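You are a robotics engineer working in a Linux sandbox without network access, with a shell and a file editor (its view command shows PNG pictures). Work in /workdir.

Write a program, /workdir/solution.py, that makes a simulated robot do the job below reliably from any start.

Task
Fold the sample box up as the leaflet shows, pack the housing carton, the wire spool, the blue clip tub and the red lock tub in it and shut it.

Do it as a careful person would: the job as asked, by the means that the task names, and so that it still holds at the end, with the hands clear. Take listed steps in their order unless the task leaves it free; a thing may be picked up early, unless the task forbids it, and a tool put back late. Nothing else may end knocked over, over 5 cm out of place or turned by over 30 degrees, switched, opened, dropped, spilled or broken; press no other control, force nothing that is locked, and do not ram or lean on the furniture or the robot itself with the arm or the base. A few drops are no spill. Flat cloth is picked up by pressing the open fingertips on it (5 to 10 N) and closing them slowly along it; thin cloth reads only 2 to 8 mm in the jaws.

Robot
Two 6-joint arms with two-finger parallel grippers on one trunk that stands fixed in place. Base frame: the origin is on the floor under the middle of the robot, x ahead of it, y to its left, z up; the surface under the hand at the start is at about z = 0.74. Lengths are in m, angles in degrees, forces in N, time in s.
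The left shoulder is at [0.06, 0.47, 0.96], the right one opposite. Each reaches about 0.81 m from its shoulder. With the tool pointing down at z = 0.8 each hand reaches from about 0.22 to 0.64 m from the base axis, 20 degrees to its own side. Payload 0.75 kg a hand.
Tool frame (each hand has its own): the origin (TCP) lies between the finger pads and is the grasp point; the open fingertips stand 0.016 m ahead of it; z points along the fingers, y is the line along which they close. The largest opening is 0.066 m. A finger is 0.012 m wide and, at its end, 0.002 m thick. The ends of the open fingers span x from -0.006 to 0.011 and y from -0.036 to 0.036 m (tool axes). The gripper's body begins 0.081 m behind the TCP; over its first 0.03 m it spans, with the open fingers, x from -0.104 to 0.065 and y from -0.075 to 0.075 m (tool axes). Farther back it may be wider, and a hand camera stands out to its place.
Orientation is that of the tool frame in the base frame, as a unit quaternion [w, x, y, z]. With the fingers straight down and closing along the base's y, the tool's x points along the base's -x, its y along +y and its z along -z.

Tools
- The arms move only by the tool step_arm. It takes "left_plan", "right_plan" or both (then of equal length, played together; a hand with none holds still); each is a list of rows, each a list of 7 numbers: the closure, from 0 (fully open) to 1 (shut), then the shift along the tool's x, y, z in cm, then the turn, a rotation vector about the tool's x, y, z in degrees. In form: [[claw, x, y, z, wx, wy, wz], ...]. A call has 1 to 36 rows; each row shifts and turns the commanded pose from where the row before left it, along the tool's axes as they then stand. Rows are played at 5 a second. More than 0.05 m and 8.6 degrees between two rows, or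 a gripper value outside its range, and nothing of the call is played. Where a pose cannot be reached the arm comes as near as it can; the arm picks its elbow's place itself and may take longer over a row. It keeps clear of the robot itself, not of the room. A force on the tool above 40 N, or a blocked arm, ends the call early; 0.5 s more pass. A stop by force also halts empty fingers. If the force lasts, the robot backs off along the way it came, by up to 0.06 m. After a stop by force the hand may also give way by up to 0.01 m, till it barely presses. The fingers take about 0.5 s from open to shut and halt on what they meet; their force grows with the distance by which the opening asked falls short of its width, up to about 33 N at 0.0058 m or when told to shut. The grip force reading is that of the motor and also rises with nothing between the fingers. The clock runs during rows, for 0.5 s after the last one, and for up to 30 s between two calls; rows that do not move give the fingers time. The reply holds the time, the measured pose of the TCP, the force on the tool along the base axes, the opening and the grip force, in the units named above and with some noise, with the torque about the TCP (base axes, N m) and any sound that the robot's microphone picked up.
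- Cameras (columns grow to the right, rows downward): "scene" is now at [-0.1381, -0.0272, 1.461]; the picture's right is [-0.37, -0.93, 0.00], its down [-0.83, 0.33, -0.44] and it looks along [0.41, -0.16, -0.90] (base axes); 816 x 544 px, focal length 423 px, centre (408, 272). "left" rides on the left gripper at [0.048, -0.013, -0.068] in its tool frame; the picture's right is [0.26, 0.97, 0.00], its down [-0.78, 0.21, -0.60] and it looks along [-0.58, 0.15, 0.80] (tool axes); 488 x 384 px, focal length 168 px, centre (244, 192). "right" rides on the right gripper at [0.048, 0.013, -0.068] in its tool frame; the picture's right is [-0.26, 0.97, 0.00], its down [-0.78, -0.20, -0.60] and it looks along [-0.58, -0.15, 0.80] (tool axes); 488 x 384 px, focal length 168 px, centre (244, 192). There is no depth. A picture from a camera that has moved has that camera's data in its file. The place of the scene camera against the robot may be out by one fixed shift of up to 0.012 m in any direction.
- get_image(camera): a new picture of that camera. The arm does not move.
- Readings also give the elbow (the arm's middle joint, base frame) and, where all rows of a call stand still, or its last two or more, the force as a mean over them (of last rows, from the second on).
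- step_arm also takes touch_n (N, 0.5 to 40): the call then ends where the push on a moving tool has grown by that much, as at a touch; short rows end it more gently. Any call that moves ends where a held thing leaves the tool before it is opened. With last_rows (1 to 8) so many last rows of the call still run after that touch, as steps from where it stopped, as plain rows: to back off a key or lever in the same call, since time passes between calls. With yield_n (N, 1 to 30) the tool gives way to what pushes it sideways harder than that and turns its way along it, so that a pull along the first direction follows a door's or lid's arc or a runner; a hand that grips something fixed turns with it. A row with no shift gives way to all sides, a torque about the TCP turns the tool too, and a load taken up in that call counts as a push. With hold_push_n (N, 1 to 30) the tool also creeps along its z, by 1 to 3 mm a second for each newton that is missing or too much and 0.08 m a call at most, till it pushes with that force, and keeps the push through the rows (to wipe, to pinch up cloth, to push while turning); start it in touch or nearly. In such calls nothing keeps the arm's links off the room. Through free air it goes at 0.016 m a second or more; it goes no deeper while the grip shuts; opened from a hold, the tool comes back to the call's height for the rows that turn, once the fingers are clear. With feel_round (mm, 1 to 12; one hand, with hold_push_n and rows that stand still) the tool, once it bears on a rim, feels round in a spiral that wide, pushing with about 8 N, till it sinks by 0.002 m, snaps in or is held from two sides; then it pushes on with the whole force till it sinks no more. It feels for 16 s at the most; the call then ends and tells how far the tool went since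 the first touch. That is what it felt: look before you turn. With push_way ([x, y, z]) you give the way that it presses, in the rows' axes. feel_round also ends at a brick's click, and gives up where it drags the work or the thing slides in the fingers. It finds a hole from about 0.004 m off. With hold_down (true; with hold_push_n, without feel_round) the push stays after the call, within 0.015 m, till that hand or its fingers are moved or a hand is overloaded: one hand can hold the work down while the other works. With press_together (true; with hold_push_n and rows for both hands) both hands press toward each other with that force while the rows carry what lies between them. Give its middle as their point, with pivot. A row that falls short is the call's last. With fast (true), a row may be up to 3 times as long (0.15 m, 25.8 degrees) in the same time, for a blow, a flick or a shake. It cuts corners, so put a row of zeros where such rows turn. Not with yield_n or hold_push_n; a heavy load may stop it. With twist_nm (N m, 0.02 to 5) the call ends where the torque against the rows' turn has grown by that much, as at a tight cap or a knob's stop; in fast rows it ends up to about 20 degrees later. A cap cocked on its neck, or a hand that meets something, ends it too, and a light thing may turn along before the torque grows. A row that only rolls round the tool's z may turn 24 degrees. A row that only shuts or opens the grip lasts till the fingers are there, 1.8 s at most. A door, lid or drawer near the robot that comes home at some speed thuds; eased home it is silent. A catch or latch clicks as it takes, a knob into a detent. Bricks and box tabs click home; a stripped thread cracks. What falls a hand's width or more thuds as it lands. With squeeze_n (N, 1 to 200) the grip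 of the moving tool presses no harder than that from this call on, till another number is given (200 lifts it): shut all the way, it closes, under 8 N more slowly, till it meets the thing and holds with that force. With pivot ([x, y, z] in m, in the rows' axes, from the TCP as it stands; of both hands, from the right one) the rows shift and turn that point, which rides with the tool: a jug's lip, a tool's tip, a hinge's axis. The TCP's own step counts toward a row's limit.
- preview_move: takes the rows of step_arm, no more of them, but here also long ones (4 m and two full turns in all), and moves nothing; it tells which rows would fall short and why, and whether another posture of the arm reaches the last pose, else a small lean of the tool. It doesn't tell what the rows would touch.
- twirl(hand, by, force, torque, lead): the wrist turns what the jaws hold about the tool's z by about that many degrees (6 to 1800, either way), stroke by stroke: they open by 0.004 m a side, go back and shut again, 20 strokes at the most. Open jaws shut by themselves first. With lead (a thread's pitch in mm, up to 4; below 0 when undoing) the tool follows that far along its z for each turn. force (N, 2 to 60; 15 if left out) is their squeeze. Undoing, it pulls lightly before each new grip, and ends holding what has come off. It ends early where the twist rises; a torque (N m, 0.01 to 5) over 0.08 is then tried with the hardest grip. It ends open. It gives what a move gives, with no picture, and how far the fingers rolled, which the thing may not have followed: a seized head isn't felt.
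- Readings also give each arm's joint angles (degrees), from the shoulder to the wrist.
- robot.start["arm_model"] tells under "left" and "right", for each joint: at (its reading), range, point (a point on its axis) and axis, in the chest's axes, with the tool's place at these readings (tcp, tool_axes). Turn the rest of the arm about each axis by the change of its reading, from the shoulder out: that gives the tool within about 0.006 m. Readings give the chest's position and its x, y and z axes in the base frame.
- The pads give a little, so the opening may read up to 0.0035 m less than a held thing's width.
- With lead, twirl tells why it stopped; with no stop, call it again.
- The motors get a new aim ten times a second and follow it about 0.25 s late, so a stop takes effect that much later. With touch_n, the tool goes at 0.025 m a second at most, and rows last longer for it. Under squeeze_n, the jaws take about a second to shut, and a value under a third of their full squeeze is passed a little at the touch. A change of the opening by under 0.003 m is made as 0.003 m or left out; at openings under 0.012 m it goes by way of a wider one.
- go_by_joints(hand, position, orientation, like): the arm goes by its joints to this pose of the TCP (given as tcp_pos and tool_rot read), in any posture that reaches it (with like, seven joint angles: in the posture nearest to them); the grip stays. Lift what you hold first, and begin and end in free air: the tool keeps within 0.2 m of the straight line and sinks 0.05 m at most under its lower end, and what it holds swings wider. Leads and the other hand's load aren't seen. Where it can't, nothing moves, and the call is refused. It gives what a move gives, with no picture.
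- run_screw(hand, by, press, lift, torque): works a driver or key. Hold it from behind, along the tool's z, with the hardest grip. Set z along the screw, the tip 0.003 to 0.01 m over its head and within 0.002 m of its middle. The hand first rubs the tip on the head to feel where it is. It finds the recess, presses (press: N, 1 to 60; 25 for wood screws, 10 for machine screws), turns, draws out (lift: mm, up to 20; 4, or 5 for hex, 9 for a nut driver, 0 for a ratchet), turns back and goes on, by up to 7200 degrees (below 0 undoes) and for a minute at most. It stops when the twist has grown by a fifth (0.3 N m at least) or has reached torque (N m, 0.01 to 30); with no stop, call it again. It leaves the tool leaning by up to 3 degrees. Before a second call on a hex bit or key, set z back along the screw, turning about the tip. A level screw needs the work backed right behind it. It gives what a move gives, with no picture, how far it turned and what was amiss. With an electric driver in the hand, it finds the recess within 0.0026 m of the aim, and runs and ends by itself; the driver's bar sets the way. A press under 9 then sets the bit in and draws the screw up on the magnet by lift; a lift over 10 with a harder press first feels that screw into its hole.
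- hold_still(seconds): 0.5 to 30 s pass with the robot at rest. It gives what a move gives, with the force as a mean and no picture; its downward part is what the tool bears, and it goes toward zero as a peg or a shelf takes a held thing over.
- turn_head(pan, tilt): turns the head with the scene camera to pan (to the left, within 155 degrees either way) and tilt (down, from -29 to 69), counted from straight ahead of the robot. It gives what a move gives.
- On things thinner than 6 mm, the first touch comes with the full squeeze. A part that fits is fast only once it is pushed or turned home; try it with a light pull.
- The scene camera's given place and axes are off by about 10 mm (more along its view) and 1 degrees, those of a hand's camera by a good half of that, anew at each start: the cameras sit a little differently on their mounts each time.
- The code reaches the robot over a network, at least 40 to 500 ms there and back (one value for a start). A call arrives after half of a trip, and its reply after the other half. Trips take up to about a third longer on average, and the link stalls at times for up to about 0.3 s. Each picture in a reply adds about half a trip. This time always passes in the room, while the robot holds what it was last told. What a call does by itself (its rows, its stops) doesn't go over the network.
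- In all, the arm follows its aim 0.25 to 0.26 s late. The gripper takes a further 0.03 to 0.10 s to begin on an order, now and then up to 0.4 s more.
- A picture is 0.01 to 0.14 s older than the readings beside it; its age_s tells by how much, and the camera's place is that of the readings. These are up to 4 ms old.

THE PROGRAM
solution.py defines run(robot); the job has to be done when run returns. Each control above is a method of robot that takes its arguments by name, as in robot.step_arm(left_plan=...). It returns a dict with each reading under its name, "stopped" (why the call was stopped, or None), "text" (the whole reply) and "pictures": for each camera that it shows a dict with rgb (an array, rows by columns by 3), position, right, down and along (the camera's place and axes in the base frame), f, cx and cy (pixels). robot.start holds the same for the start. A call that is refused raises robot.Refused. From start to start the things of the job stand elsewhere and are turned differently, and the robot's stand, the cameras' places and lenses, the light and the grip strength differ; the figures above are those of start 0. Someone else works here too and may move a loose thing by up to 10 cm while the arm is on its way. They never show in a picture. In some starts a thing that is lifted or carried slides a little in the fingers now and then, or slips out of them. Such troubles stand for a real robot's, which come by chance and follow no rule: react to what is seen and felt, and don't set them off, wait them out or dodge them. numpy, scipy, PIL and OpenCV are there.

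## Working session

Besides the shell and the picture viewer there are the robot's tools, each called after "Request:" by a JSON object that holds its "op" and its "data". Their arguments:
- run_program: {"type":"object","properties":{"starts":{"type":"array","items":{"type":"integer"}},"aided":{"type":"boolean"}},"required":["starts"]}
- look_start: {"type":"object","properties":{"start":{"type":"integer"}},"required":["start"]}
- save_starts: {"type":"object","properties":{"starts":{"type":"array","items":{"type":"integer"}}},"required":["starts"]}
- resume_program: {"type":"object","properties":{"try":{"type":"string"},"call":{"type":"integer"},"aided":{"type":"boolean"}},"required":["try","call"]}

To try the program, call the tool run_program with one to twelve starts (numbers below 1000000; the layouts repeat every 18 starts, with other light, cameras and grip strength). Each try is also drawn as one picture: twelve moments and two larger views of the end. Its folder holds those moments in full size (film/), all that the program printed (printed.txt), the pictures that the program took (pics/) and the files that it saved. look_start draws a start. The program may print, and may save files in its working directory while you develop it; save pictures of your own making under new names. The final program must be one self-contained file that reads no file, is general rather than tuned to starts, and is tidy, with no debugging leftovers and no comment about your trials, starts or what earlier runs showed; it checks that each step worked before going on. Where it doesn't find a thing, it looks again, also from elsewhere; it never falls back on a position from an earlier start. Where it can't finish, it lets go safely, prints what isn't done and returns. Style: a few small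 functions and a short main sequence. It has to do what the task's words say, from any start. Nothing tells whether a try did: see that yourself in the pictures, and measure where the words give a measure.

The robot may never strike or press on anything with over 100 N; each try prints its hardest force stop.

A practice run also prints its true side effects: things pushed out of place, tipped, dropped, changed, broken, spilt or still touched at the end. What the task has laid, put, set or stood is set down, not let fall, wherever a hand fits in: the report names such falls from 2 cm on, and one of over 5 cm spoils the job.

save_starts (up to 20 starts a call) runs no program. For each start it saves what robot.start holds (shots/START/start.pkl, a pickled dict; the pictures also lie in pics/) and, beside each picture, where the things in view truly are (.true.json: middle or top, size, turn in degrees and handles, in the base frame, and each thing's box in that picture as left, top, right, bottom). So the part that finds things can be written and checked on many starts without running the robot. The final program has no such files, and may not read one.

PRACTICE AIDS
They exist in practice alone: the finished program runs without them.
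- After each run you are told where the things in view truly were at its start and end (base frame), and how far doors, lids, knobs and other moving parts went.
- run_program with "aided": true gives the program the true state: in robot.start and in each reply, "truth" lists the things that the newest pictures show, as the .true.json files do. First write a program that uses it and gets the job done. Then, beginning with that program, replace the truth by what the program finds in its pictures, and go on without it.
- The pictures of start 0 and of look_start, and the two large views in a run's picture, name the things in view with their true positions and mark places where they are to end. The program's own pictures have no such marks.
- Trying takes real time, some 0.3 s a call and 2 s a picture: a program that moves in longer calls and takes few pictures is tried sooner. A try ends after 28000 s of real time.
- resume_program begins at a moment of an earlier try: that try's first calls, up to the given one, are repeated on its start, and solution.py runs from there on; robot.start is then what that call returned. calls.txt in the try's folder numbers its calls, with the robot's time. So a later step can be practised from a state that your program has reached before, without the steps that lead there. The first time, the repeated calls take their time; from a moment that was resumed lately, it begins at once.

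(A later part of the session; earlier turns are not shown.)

View /workdir/v/m0.png

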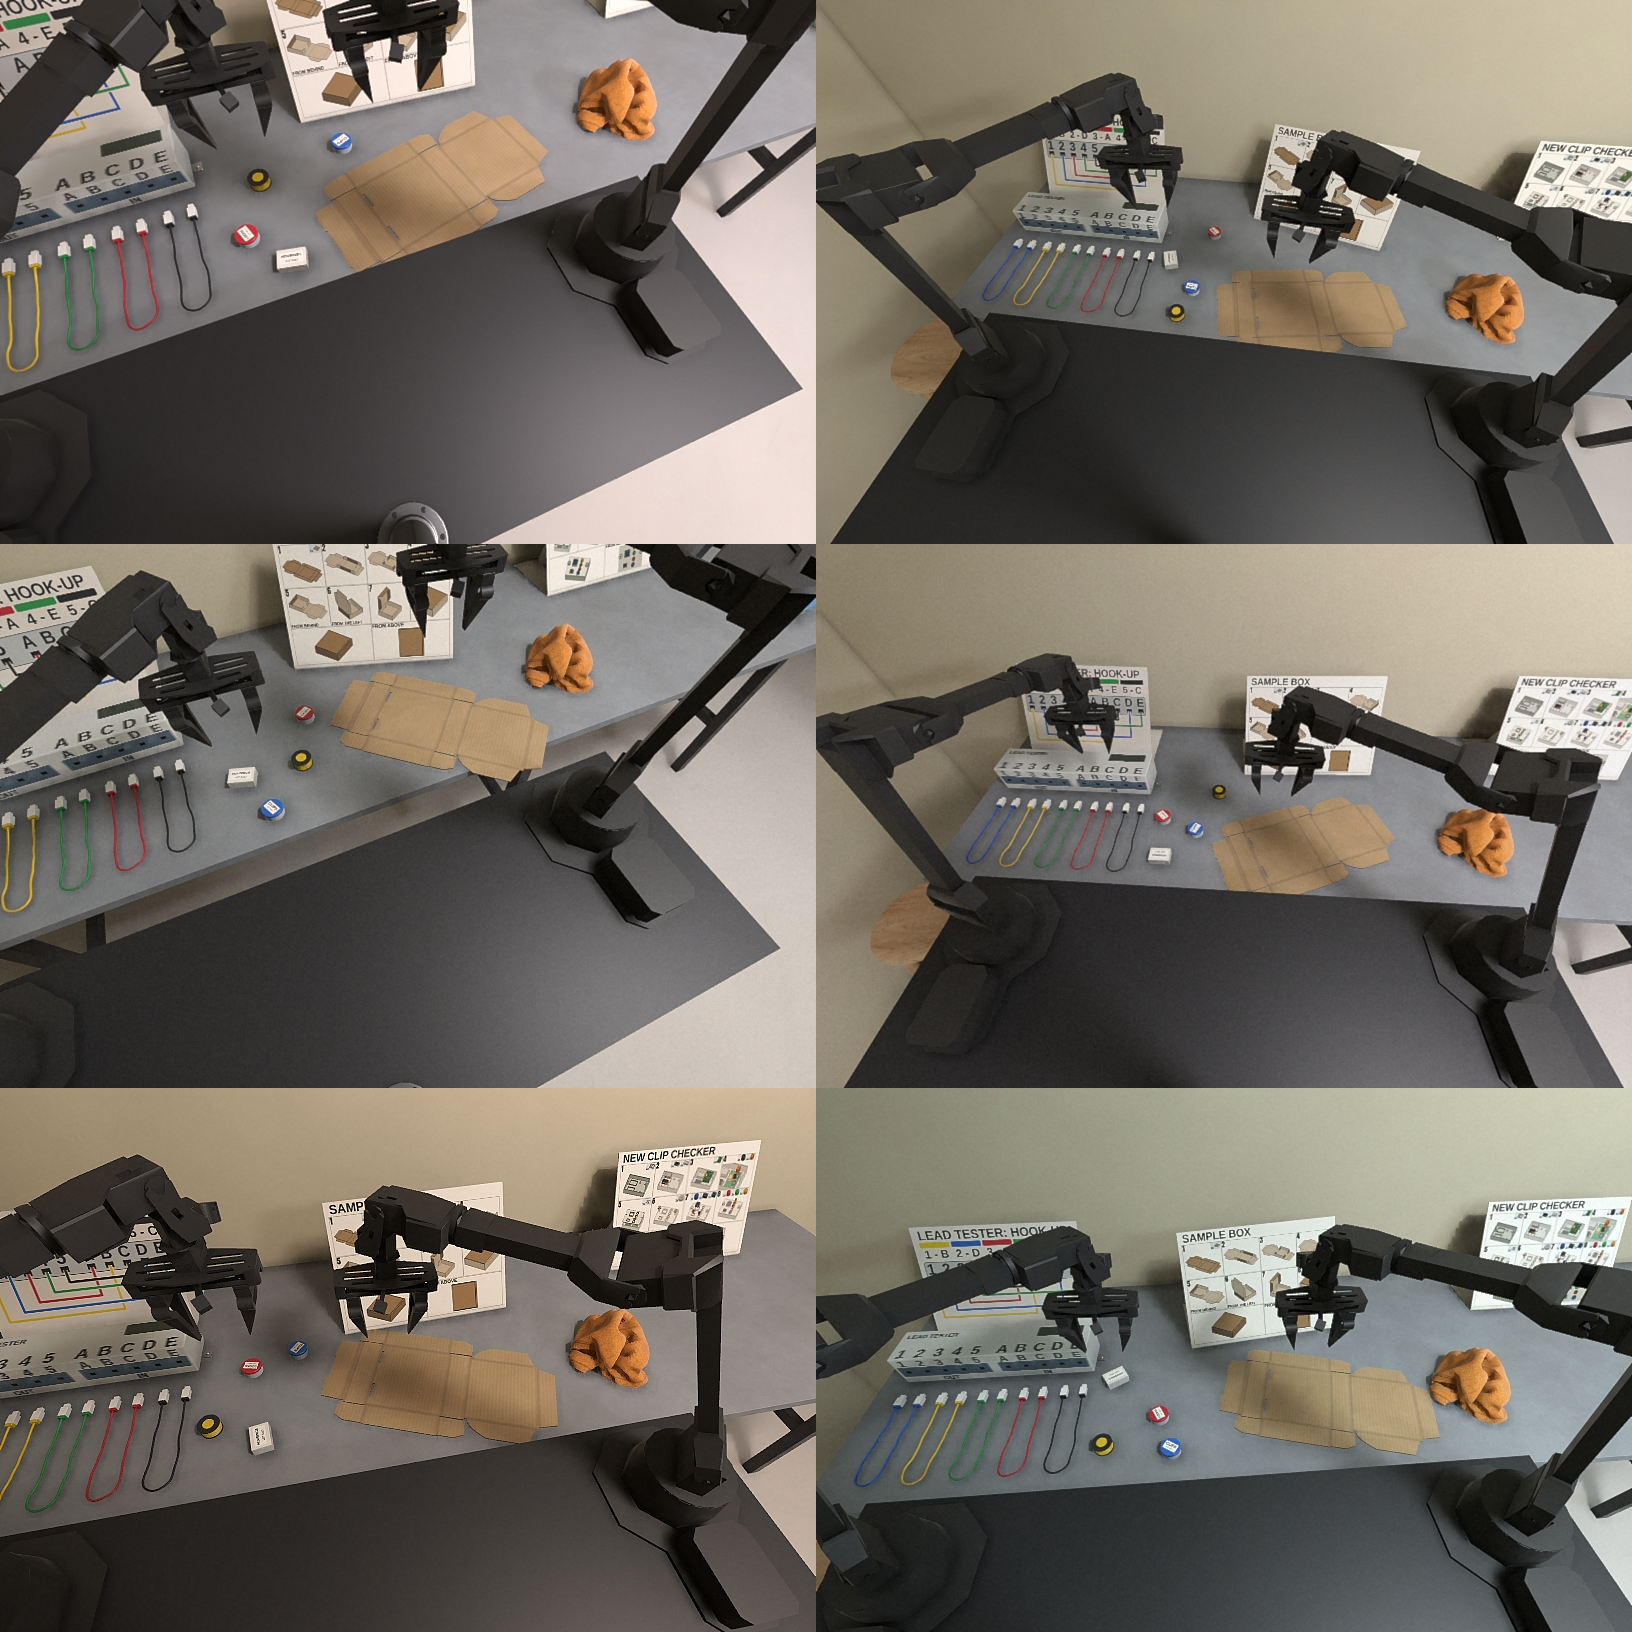

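View /workdir/v/a.png

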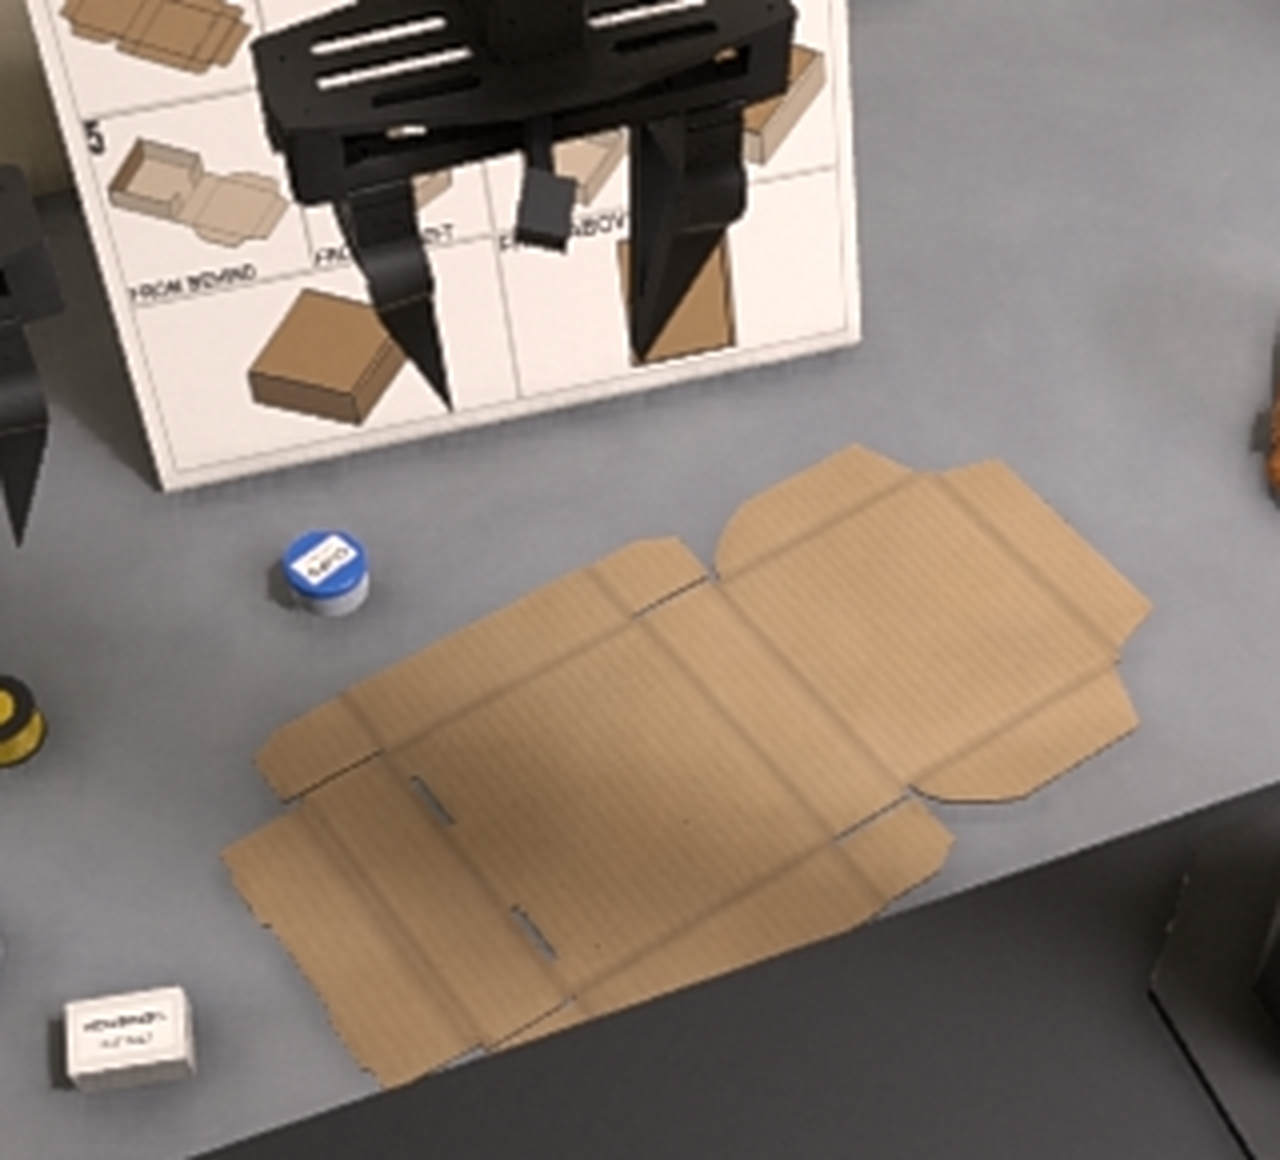

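View /workdir/v/m1.png

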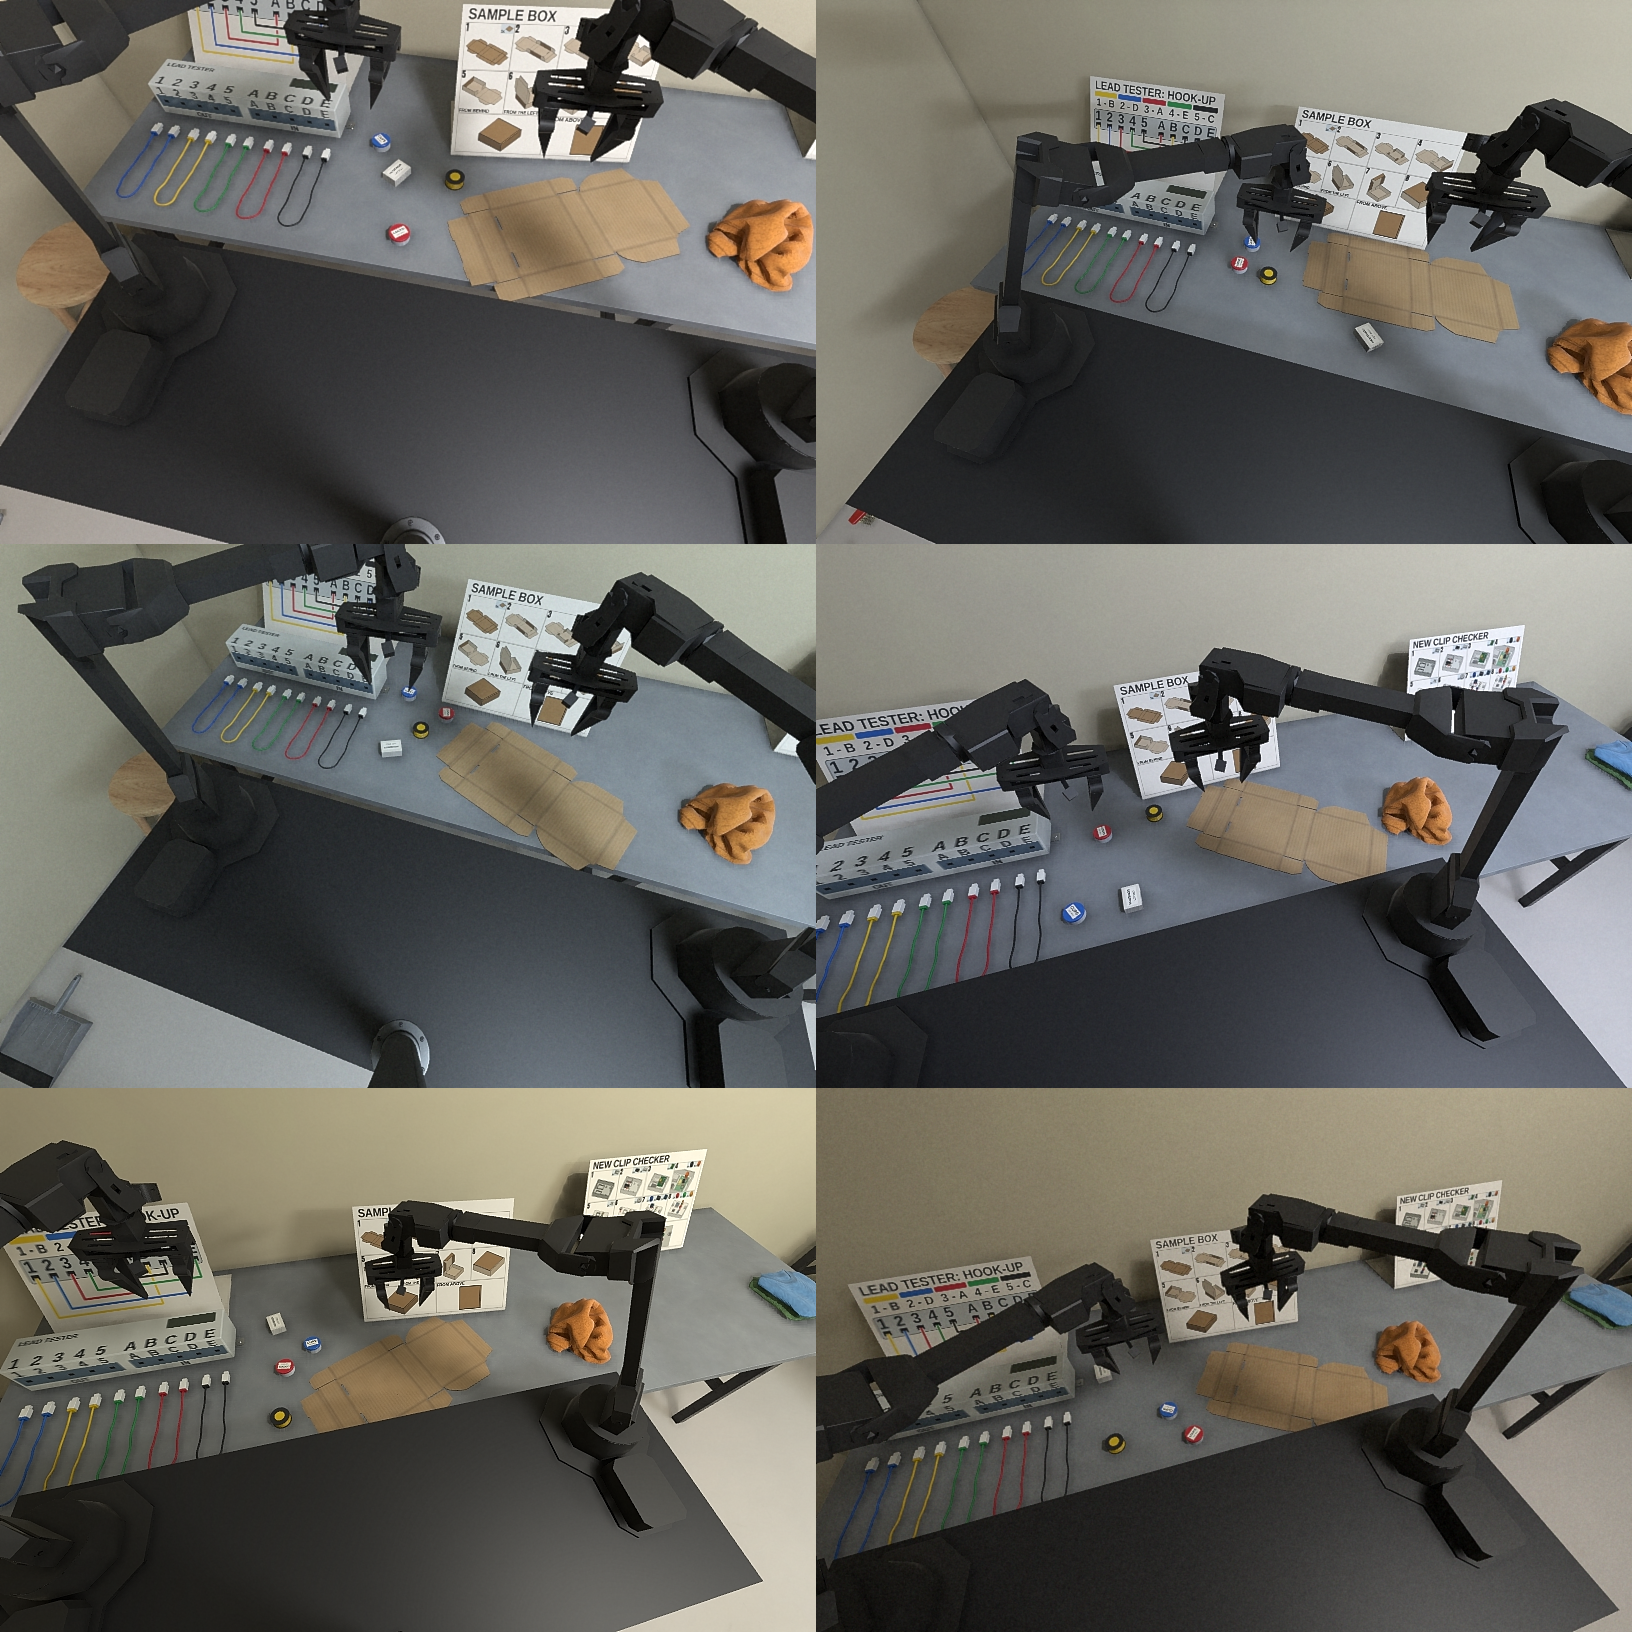

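View /workdir/v/m2.png

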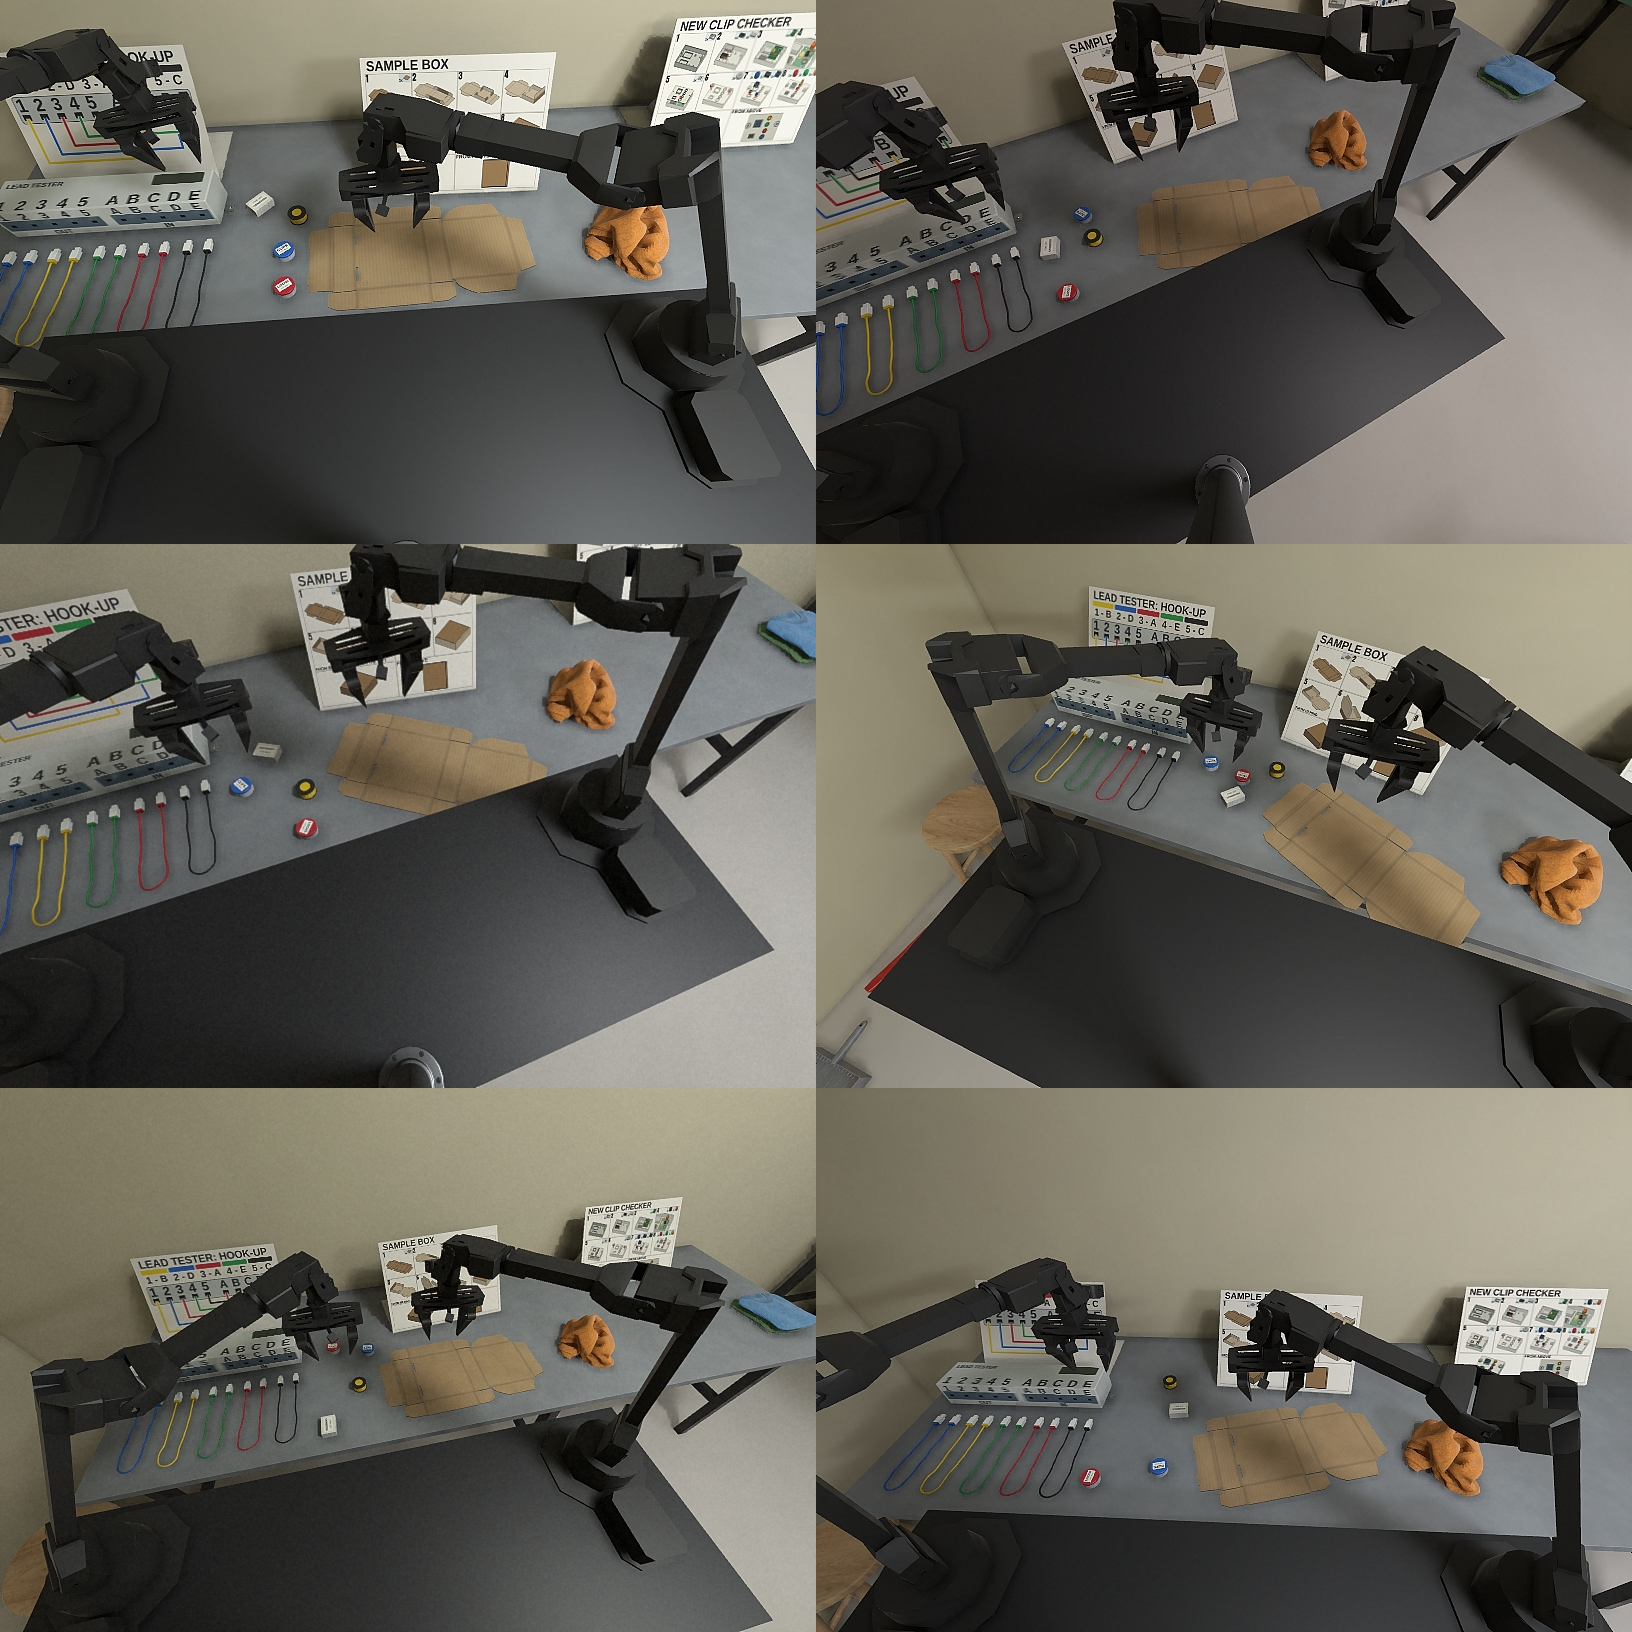

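```bash
cd /workdir; cat > solution.py <<'E'
import numpy as np, os, pickle, sys
from scipy.spatial.transform import Rotation as Ro
def quat(R):
    q=Ro.from_matrix(R).as_quat(); return [float(q[3]),float(q[0]),float(q[1]),float(q[2])]
def frame(z,y):
    z=np.array(z,float); z/=np.linalg.norm(z); y=np.array(y,float); y-=z*(y@z); y/=np.linalg.norm(y)
    return np.c_[np.cross(y,z),y,z]
def run(robot):
    print(os.getcwd(), os.listdir('.'), sys.version)
    print([a for a in dir(robot)])
    print(robot.start.keys())
    r=robot.go_by_joints(hand='left',position=[0.3,0.42,1.1],orientation=quat(frame([0,0,-1],[0,1,0])))
    print(r['text']); print(r.keys())
    r=robot.go_by_joints(hand='right',position=[0.33,-0.5,1.0],orientation=quat(frame([0,0,-1],[0,1,0])))
    print(r['text'])
    r=robot.get_image(camera='scene'); print(r['text']); print(r.keys())
    print(r.get('truth'))
    r=robot.turn_head(pan=-5,tilt=45); print(r['text'])
    for y in (-0.2,-0.1,0.0):
        r=robot.go_by_joints(hand='right',position=[0.5,y,0.89],orientation=quat(frame([1,0,-1.3],[0,1,0])))
        print(r['text'])
        r=robot.get_image(camera='right')
    r=robot.step_arm(right_plan=[[0,0,0,-2,0,0,0]]*3); print(r['text']); print(r.keys(), r['pictures'].keys())
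    r=robot.step_arm(right_plan=[[1,0,0,0,0,0,0]]*3); print(r['text'])
    r=robot.step_arm(right_plan=[[1,0,0,0,0,0,0]]*3); print(r['text'])
    r=robot.preview_move(right_plan=[[1,0,0,10,0,0,0],[1,0,0,50,0,0,0]]); print(r['text'])
E
```

```text
(no output)
```

Request:
{"op": "run_program", "data": {"starts": [12], "aided": true}}

```text
start 12: the program ran to its end; ended at 15 s after 14 calls; force stops 0; side effects: none; picture: runs/002_start12/film.png
truly, at the start (base frame, m): sample box middle [0.366, -0.006, 0.741], turned -179.0 degrees; housing carton middle [0.53, 0.3, 0.751], turned 135.0 degrees; sample box inside top [0.366, -0.008, 0.743], turned -179.0 degrees; wire spool middle [0.487, 0.207, 0.751], turned -156.0 degrees; blue clip tub middle [0.384, 0.23, 0.751], turned -55.0 degrees; red lock tub middle [0.291, 0.22, 0.751], turned -56.0 degrees; sample box right side middle [0.256, -0.009, 0.741], turned to 0.0 degrees (shut 90.0, open 0.0); sample box right back ear middle [0.259, -0.113, 0.741], turned to 0.0 degrees (shut 90.0, open 0.0); black lead plug middle [0.417, 0.406, 0.746], turned -90.0 degrees; sample box back wall middle [0.368, -0.111, 0.741], turned to -0.0 degrees (shut 90.0, open 0.0); sample box right front ear middle [0.253, 0.099, 0.741], turned to -0.0 degrees (shut 90.0, open 0.0); black lead plug middle [0.417, 0.452, 0.746], turned -90.0 degrees; sample box front wall middle [0.363, 0.099, 0.741], turned to -0.0 degrees (shut 90.0, open 0.0); sample box wall top middle [0.363, 0.126, 0.741], turned to -0.0 degrees (shut 90.0, open 0.0); red lead plug middle [0.417, 0.504, 0.746], turned -90.0 degrees; sample box inner wall middle [0.362, 0.153, 0.741], turned to 0.0 degrees (shut 90.0, open 0.0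)
truly, at the end (base frame, m): sample box middle [0.366, -0.006, 0.741], turned -179.0 degrees; housing carton middle [0.53, 0.3, 0.751], turned 135.0 degrees; sample box inside top [0.366, -0.008, 0.743], turned -179.0 degrees; wire spool middle [0.487, 0.207, 0.751], turned -156.0 degrees; blue clip tub middle [0.384, 0.23, 0.751], turned -55.0 degrees; red lock tub middle [0.291, 0.22, 0.751], turned -56.0 degrees; sample box left side middle [0.476, -0.003, 0.741], turned to 0.0 degrees (shut 90.0, open 0.0); sample box left back ear middle [0.478, -0.108, 0.741], turned to 0.0 degrees (shut 90.0, open 0.0); sample box left front ear middle [0.473, 0.104, 0.741], turned to -0.0 degrees (shut 90.0, open 0.0); sample box back wall middle [0.368, -0.111, 0.741], turned to -0.0 degrees (shut 90.0, open 0.0); sample box front wall middle [0.363, 0.099, 0.741], turned to -0.0 degrees (shut 90.0, open 0.0); sample box wall top middle [0.363, 0.126, 0.741], turned to -0.0 degrees (shut 90.0, open 0.0); leaflet middle [0.629, -0.179, 0.873], turned -92.0 degrees; sample box inner wall middle [0.362, 0.153, 0.741], turned to 0.0 degrees (shut 90.0, open 0.0); sample box left lid wing middle [0.471, -0.212, 0.741], turned to 0.0 degrees (shut 90.0, open 0.0); sample box right side middle [0.256, -0.009, 0.741], turned to 0.0 degrees (shut 90.0, open 0.0)
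truly, parts that move: sample box right side turns from 90 (shut) to 0 (open) degrees: 0 at the start, 0 to 0 on the way, 0 at the end; sample box right back ear turns from 90 (shut) to 0 (open) degrees: 0 at the start, 0 to 0 on the way, 0 at the end; sample box back wall turns from 90 (shut) to 0 (open) degrees: -0 at the start, -0 to -0 on the way, -0 at the end; sample box right front ear turns from 90 (shut) to 0 (open) degrees: -0 at the start, -0 to -0 on the way, -0 at the end; sample box front wall turns from 90 (shut) to 0 (open) degrees: -0 at the start, -0 to -0 on the way, -0 at the end; sample box wall top turns from 90 (shut) to 0 (open) degrees: -0 at the start, -0 to -0 on the way, -0 at the end; sample box inner wall turns from 90 (shut) to 0 (open) degrees: 0 at the start, 0 to 0 on the way, 0 at the end; sample box left side turns from 90 (shut) to 0 (open) degrees: 0 at the start, 0 to 0 on the way, 0 at the end
 -0.0, 0.9601]
chest axes: [[1.0, 0.0, 0.0], [0.0, 1.0, 0.0], [0.0, 0.0, 1.0]]
head pan, tilt: [-5.1, 45.1]
dict_keys(['stopped', 'text', 'time', 'left_tcp_pos', 'left_tool_rot', 'left_contact_force', 'left_moment', 'left_opening', 'left_grasp_force', 'left_joint angles', 'left_elbow', 'right_tcp_pos', 'right_tool_rot', 'right_contact_force', 'right_moment', 'right_opening', 'right_grasp_force', 'right_joint angles', 'right_elbow', "right joints allow a turn about the tool's z of", 'chest position', 'chest axes', 'head pan, tilt', 'truth', 'pictures']) dict_keys([])
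time: 13.6
left_tcp_pos: [0.3023, 0.4197, 1.0946]
left_tool_rot: [-0.01, 0.0, 1.0, 0.004]
left_contact_force: [4.4, -2.0, 0.8]
left_mean force: [4.46, -1.61, 0.73]
left_moment: [-0.07, -0.2, -0.01]
left_opening: 0.066
left_grasp_force: 0.0
left_joint angles: [11.9, -20.0, 0.0, 103.9, -0.2, 97.4, 11.8]
left_elbow: [0.0139, 0.4801, 1.2619]
right_tcp_pos: [0.4622, -0.0014, 0.9042]
right_tool_rot: [0.309, -0.006, 0.951, -0.019]
right_contact_force: [11.5, 19.1, -3.4]
right_mean force: [12.74, 20.31, -2.74]
right_moment: [0.2, -0.05, 0.13]
right_opening: 0.0
right_grasp_force: 18.0
right_joint angles: [59.0, 46.7, 0.0, 54.1, -35.0, 65.1, 69.3]
right_elbow: [0.193, -0.248, 1.1219]
right joints allow a turn about the tool's z of: [100.0, -240.0]
chest position: [0.0, -0.0, 0.9601]
chest axes: [[1.0, 0.0, 0.0], [0.0, 1.0, 0.0], [0.0, 0.0, 1.0]]
head pan, tilt: [-5.1, 45.1]
time: 14.8
left_tcp_pos: [0.3022, 0.4197, 1.0947]
left_tool_rot: [-0.01, 0.0, 1.0, 0.004]
left_contact_force: [4.3, -2.0, 0.9]
left_mean force: [4.98, -1.45, 0.19]
left_moment: [-0.04, -0.14, 0.0]
left_opening: 0.066
left_grasp_force: 0.1
left_joint angles: [11.9, -20.0, 0.0, 103.9, -0.2, 97.4, 11.8]
left_elbow: [0.0139, 0.4801, 1.2619]
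right_tcp_pos: [0.4621, -0.0015, 0.9045]
right_tool_rot: [0.309, -0.006, 0.951, -0.019]
right_contact_force: [11.6, 18.0, -3.5]
right_mean force: [11.62, 18.41, -2.62]
right_moment: [0.21, -0.04, 0.11]
right_opening: 0.0
right_grasp_force: 18.4
right_joint angles: [59.0, 46.7, 0.0, 54.1, -35.0, 65.1, 69.3]
right_elbow: [0.1928, -0.2482, 1.123]
right joints allow a turn about the tool's z of: [100.0, -240.0]
chest position: [0.0, -0.0, 0.9601]
chest axes: [[1.0, 0.0, 0.0], [0.0, 1.0, 0.0], [0.0, 0.0, 1.0]]
head pan, tilt: [-5.1, 45.1]
right hand would fall short: row 2 (row 2: joint 2 at its end (1 is at the shoulder); short by 0.449 m and 0.0 degrees; no clear posture reaches the last pose from here)
```

```bash
cd /workdir/runs/002_start12; ls -R . | head -60; cat calls.txt; head -c 7000 printed.txt | cut -c1-400 | grep -v -E "chest|elbow|moment"
```

```text
.:
calls.txt
film
film.png
pics
printed.txt
solution.py

./film:
00_0s.png
01_0s.png
02_4s.png
03_4s.png
04_4s.png
05_4s.png
06_10s.png
07_10s.png
08_10s.png
09_10s.png
10_15s.png
11_15s.png

./pics:
000_left.json
000_left.png
000_right.json
000_right.png
000_scene.json
000_scene.png
003_scene.json
003_scene.png
006_right.json
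006_right.png
008_right.json
008_right.png
011_right.json
011_right.png
1 1.4 s go_by_joints
2 3.6 s go_by_joints
3 3.8 s get_image
4 5.2 s turn_head
5 7.1 s go_by_joints
6 7.3 s get_image
7 8.6 s go_by_joints
8 8.8 s get_image
9 10.4 s go_by_joints
10 10.6 s get_image
11 11.9 s step_arm
12 13.6 s step_arm
13 14.8 s step_arm
14 15.0 s preview_move
/workdir/runs/002_start12 ['.link', 'solution.py', 'printed.txt', 'pics'] 3.13.15 (main, Aug  5 2026, 12:25:43) [GCC 15.3.0]
['Refused', '__class__', '__delattr__', '__dict__', '__dir__', '__doc__', '__eq__', '__firstlineno__', '__format__', '__ge__', '__getattr__', '__getattribute__', '__getstate__', '__gt__', '__hash__', '__init__', '__init_subclass__', '__le__', '__lt__', '__module__', '__ne__', '__new__', '__reduce__', '__reduce_ex__', '__repr__', '__setattr__', '__sizeof__', '__static_attributes__', '__str__', '__s
time: 1.4
left_tcp_pos: [0.3045, 0.4184, 1.0948]
left_tool_rot: [-0.006, 0.0, 1.0, 0.003]
left_contact_force: [9.4, -3.1, 3.2]
left_opening: 0.066
left_grasp_force: 0.0
left_joint angles: [12.0, -19.8, 0.0, 103.7, -0.1, 96.9, 11.9]
right_tcp_pos: [0.2894, -0.0072, 0.9455]
right_tool_rot: [-0.002, -0.001, 1.0, -0.005]
right_contact_force: [-1.0, -0.6, 0.4]
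right_opening: 0.066
right_grasp_force: 0.0
right_joint angles: [63.7, 34.7, 0.0, 60.5, -0.1, 85.4, 63.6]
head pan, tilt: [-4.8, 58.9]
time: 3.6
left_tcp_pos: [0.3035, 0.4191, 1.0946]
left_tool_rot: [-0.01, 0.0, 1.0, 0.003]
left_contact_force: [6.6, -2.7, 2.0]
left_opening: 0.066
left_grasp_force: 0.0
left_joint angles: [12.0, -19.8, 0.0, 103.7, -0.2, 97.3, 11.9]
right_tcp_pos: [0.3312, -0.4989, 0.9932]
right_tool_rot: [-0.013, 0.001, 1.0, 0.002]
right_contact_force: [12.0, 0.0, 2.7]
right_opening: 0.066
right_grasp_force: 0.1
right_joint angles: [-6.2, -13.6, 0.0, 117.7, 0.2, 77.5, -6.2]
head pan, tilt: [-4.8, 58.9]
taken
dict_keys(['stopped', 'text', 'taken', 'truth', 'pictures'])
[{'name': 'sample box', 'centre': [0.366, -0.006, 0.741], 'size': [0.173, 0.163, 0.003], 'yaw': -179.0, 'tilt': 0, 'foot_top_z': [0.74, 0.743]}, {'name': 'housing carton', 'centre': [0.53, 0.3, 0.751], 'size': [0.054, 0.038, 0.022], 'yaw': 135.0, 'tilt': 0, 'foot_top_z': [0.74, 0.762]}, {'name': 'sample box inside', 'top': [0.366, -0.008, 0.743], 'size': [0.146, 0.126], 'yaw': -179.0}, {'name': 'w
time: 5.2
left_tcp_pos: [0.3033, 0.4193, 1.0945]
left_tool_rot: [-0.01, 0.0, 1.0, 0.003]
left_contact_force: [6.4, -1.9, 1.4]
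left_opening: 0.066
left_grasp_force: 0.0
left_joint angles: [11.9, -19.9, 0.0, 103.8, -0.2, 97.3, 11.9]
right_tcp_pos: [0.3307, -0.4991, 0.9928]
right_tool_rot: [-0.013, 0.001, 1.0, 0.002]
right_contact_force: [11.3, -0.3, 2.0]
right_opening: 0.066
right_grasp_force: 0.0
right_joint angles: [-6.3, -13.7, 0.0, 117.8, 0.2, 77.5, -6.3]
head pan, tilt: [-5.1, 45.1]
time: 7.1
left_tcp_pos: [0.303, 0.4194, 1.0945]
left_tool_rot: [-0.01, 0.0, 1.0, 0.003]
left_contact_force: [5.9, -2.3, 1.6]
left_opening: 0.066
left_grasp_force: 0.1
left_joint angles: [11.9, -19.9, 0.0, 103.8, -0.2, 97.3, 11.9]
right_tcp_pos: [0.4961, -0.2058, 0.8837]
right_tool_rot: [0.312, 0.002, 0.95, -0.007]
right_contact_force: [-10.6, -8.8, 2.0]
right_opening: 0.066
right_grasp_force: 0.1
right_joint angles: [40.1, 22.2, 0.0, 102.6, -43.9, 34.5, 72.6]
```

View /workdir/runs/002_start12/film.png

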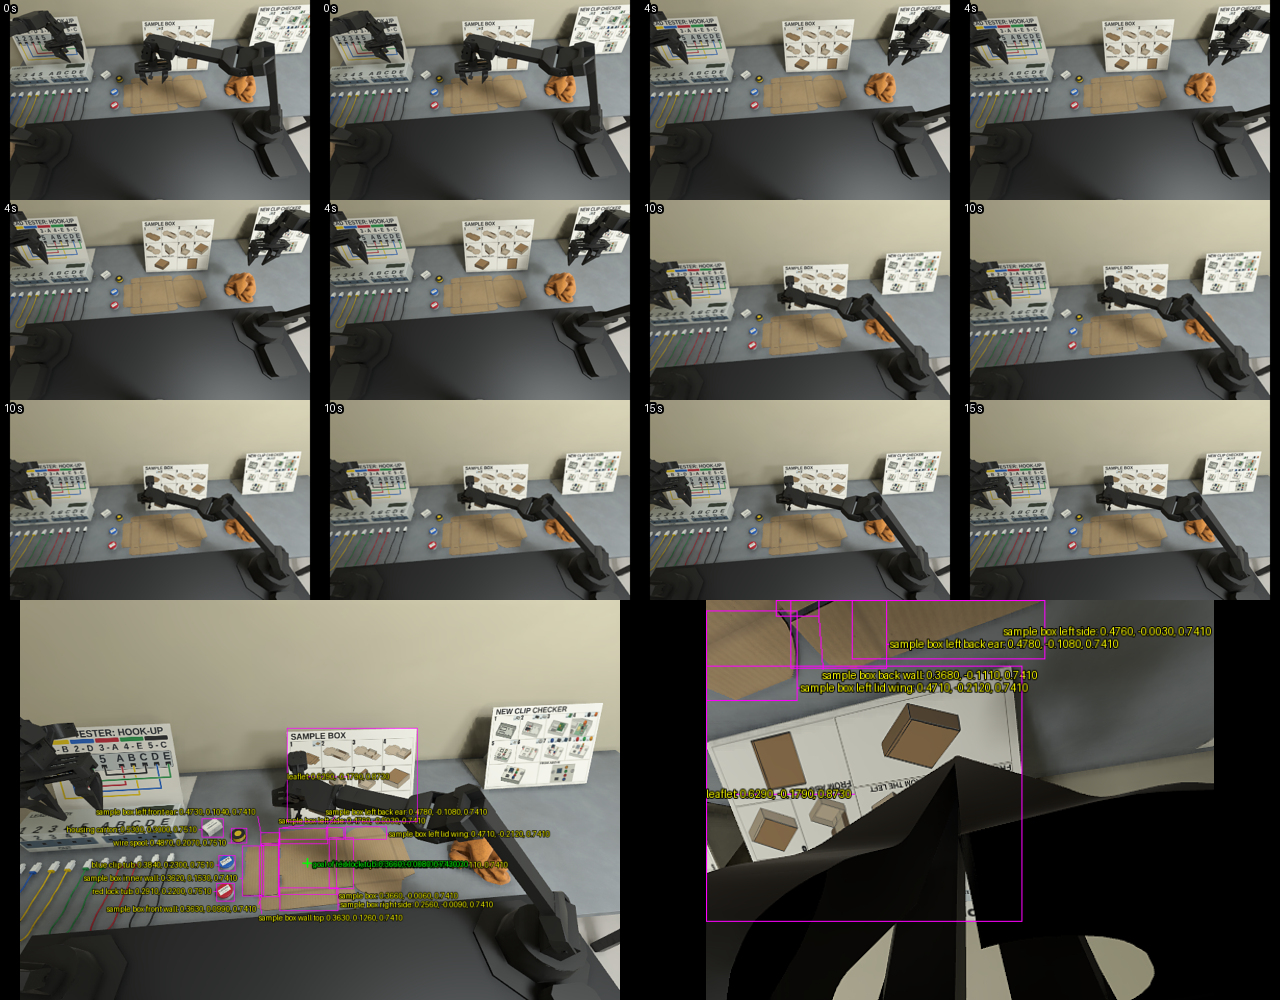

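```bash
cd /workdir/runs/002_start12; python3 -c "
from PIL import Image
a=Image.open('pics/006_right.png').rotate(180).resize((976,768),Image.LANCZOS)
b=Image.open('pics/003_scene.png').crop((350,40,570,200)).resize((1056,768),Image.LANCZOS)
W=Image.new('RGB',(976+1056,768)); W.paste(a,(0,0)); W.paste(b,(976,0)); W.save('/workdir/v/a.png')"; grep "sample box'" printed.txt | head -1 | tr '}' '\n' | cut -c1-260
```

```text
[{'name': 'sample box', 'centre': [0.366, -0.006, 0.741], 'size': [0.173, 0.163, 0.003], 'yaw': -179.0, 'tilt': 0, 'foot_top_z': [0.74, 0.743]
, {'name': 'housing carton', 'centre': [0.53, 0.3, 0.751], 'size': [0.054, 0.038, 0.022], 'yaw': 135.0, 'tilt': 0, 'foot_top_z': [0.74, 0.762]
, {'name': 'sample box inside', 'top': [0.366, -0.008, 0.743], 'size': [0.146, 0.126], 'yaw': -179.0
, {'name': 'wire spool', 'centre': [0.487, 0.207, 0.751], 'size': [0.044, 0.044, 0.022], 'yaw': -156.0, 'tilt': 0, 'foot_top_z': [0.74, 0.762]
, {'name': 'blue clip tub', 'centre': [0.384, 0.23, 0.751], 'size': [0.044, 0.044, 0.022], 'yaw': -55.0, 'tilt': 0, 'foot_top_z': [0.74, 0.762]
, {'name': 'red lock tub', 'centre': [0.291, 0.22, 0.751], 'size': [0.044, 0.044, 0.022], 'yaw': -56.0, 'tilt': 0, 'foot_top_z': [0.74, 0.762]
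, {'name': 'orange t-shirt', 'centre': [0.361, -0.549, 0.77], 'corners': [[0.251, -0.57, 0.743], [0.403, -0.617, 0.748], [0.453, -0.541, 0.759], [0.324, -0.451, 0.746]], 'top_z': 0.84, 'own_corners': [[0.307, -0.567, 0.741], [0.319, -0.504, 0.741], [0.348, -0.
, {'name': 'sample box lid flap', 'centre': [0.373, -0.307, 0.741], 'handles': [[0.373, -0.319, 0.741]], 'moves': 'turns', 'axis': [-1.0, -0.02, 0.0], 'pivot': [0.373, -0.288, 0.741], 'now': 0.0, 'shut_open': [90.0, 0.0]
, {'name': 'black test lead', 'centre': [0.298, 0.429, 0.743], 'corners': [[0.214, 0.451, 0.742], [0.216, 0.41, 0.742], [0.401, 0.406, 0.746], [0.401, 0.452, 0.746]], 'top_z': 0.746
, {'name': 'black lead plug', 'centre': [0.417, 0.406, 0.746], 'size': [0.015, 0.012, 0.037], 'yaw': -90.0, 'tilt': 90, 'foot_top_z': [0.74, 0.752]
, {'name': 'black lead plug', 'centre': [0.417, 0.452, 0.746], 'size': [0.015, 0.012, 0.037], 'yaw': -90.0, 'tilt': 90, 'foot_top_z': [0.74, 0.752]
, {'name': 'red test lead', 'centre': [0.298, 0.527, 0.743], 'corners': [[0.211, 0.545, 0.742], [0.216, 0.508, 0.742], [0.401, 0.504, 0.746], [0.401, 0.55, 0.746]], 'top_z': 0.746
, {'name': 'red lead plug', 'centre': [0.417, 0.504, 0.746], 'size': [0.015, 0.012, 0.037], 'yaw': -90.0, 'tilt': 90, 'foot_top_z': [0.74, 0.752]
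, {'name': 'sample box right lid wing', 'centre': [0.271, -0.217, 0.741], 'handles': [[0.258, -0.228, 0.741]], 'moves': 'turns', 'axis': [-0.02, 1.0, 0.0], 'pivot': [0.289, -0.213, 0.741], 'now': 0.0, 'shut_open': [90.0, 0.0]
, {'name': 'sample box lid', 'centre': [0.371, -0.211, 0.741], 'moves': 'turns', 'axis': [-1.0, -0.02, 0.0], 'pivot': [0.369, -0.135, 0.741], 'now': 0.0, 'shut_open': [90.0, 0.0]
, {'name': 'red lead plug', 'centre': [0.417, 0.55, 0.746], 'size': [0.015, 0.012, 0.037], 'yaw': -90.0, 'tilt': 90, 'foot_top_z': [0.74, 0.752]
]
```

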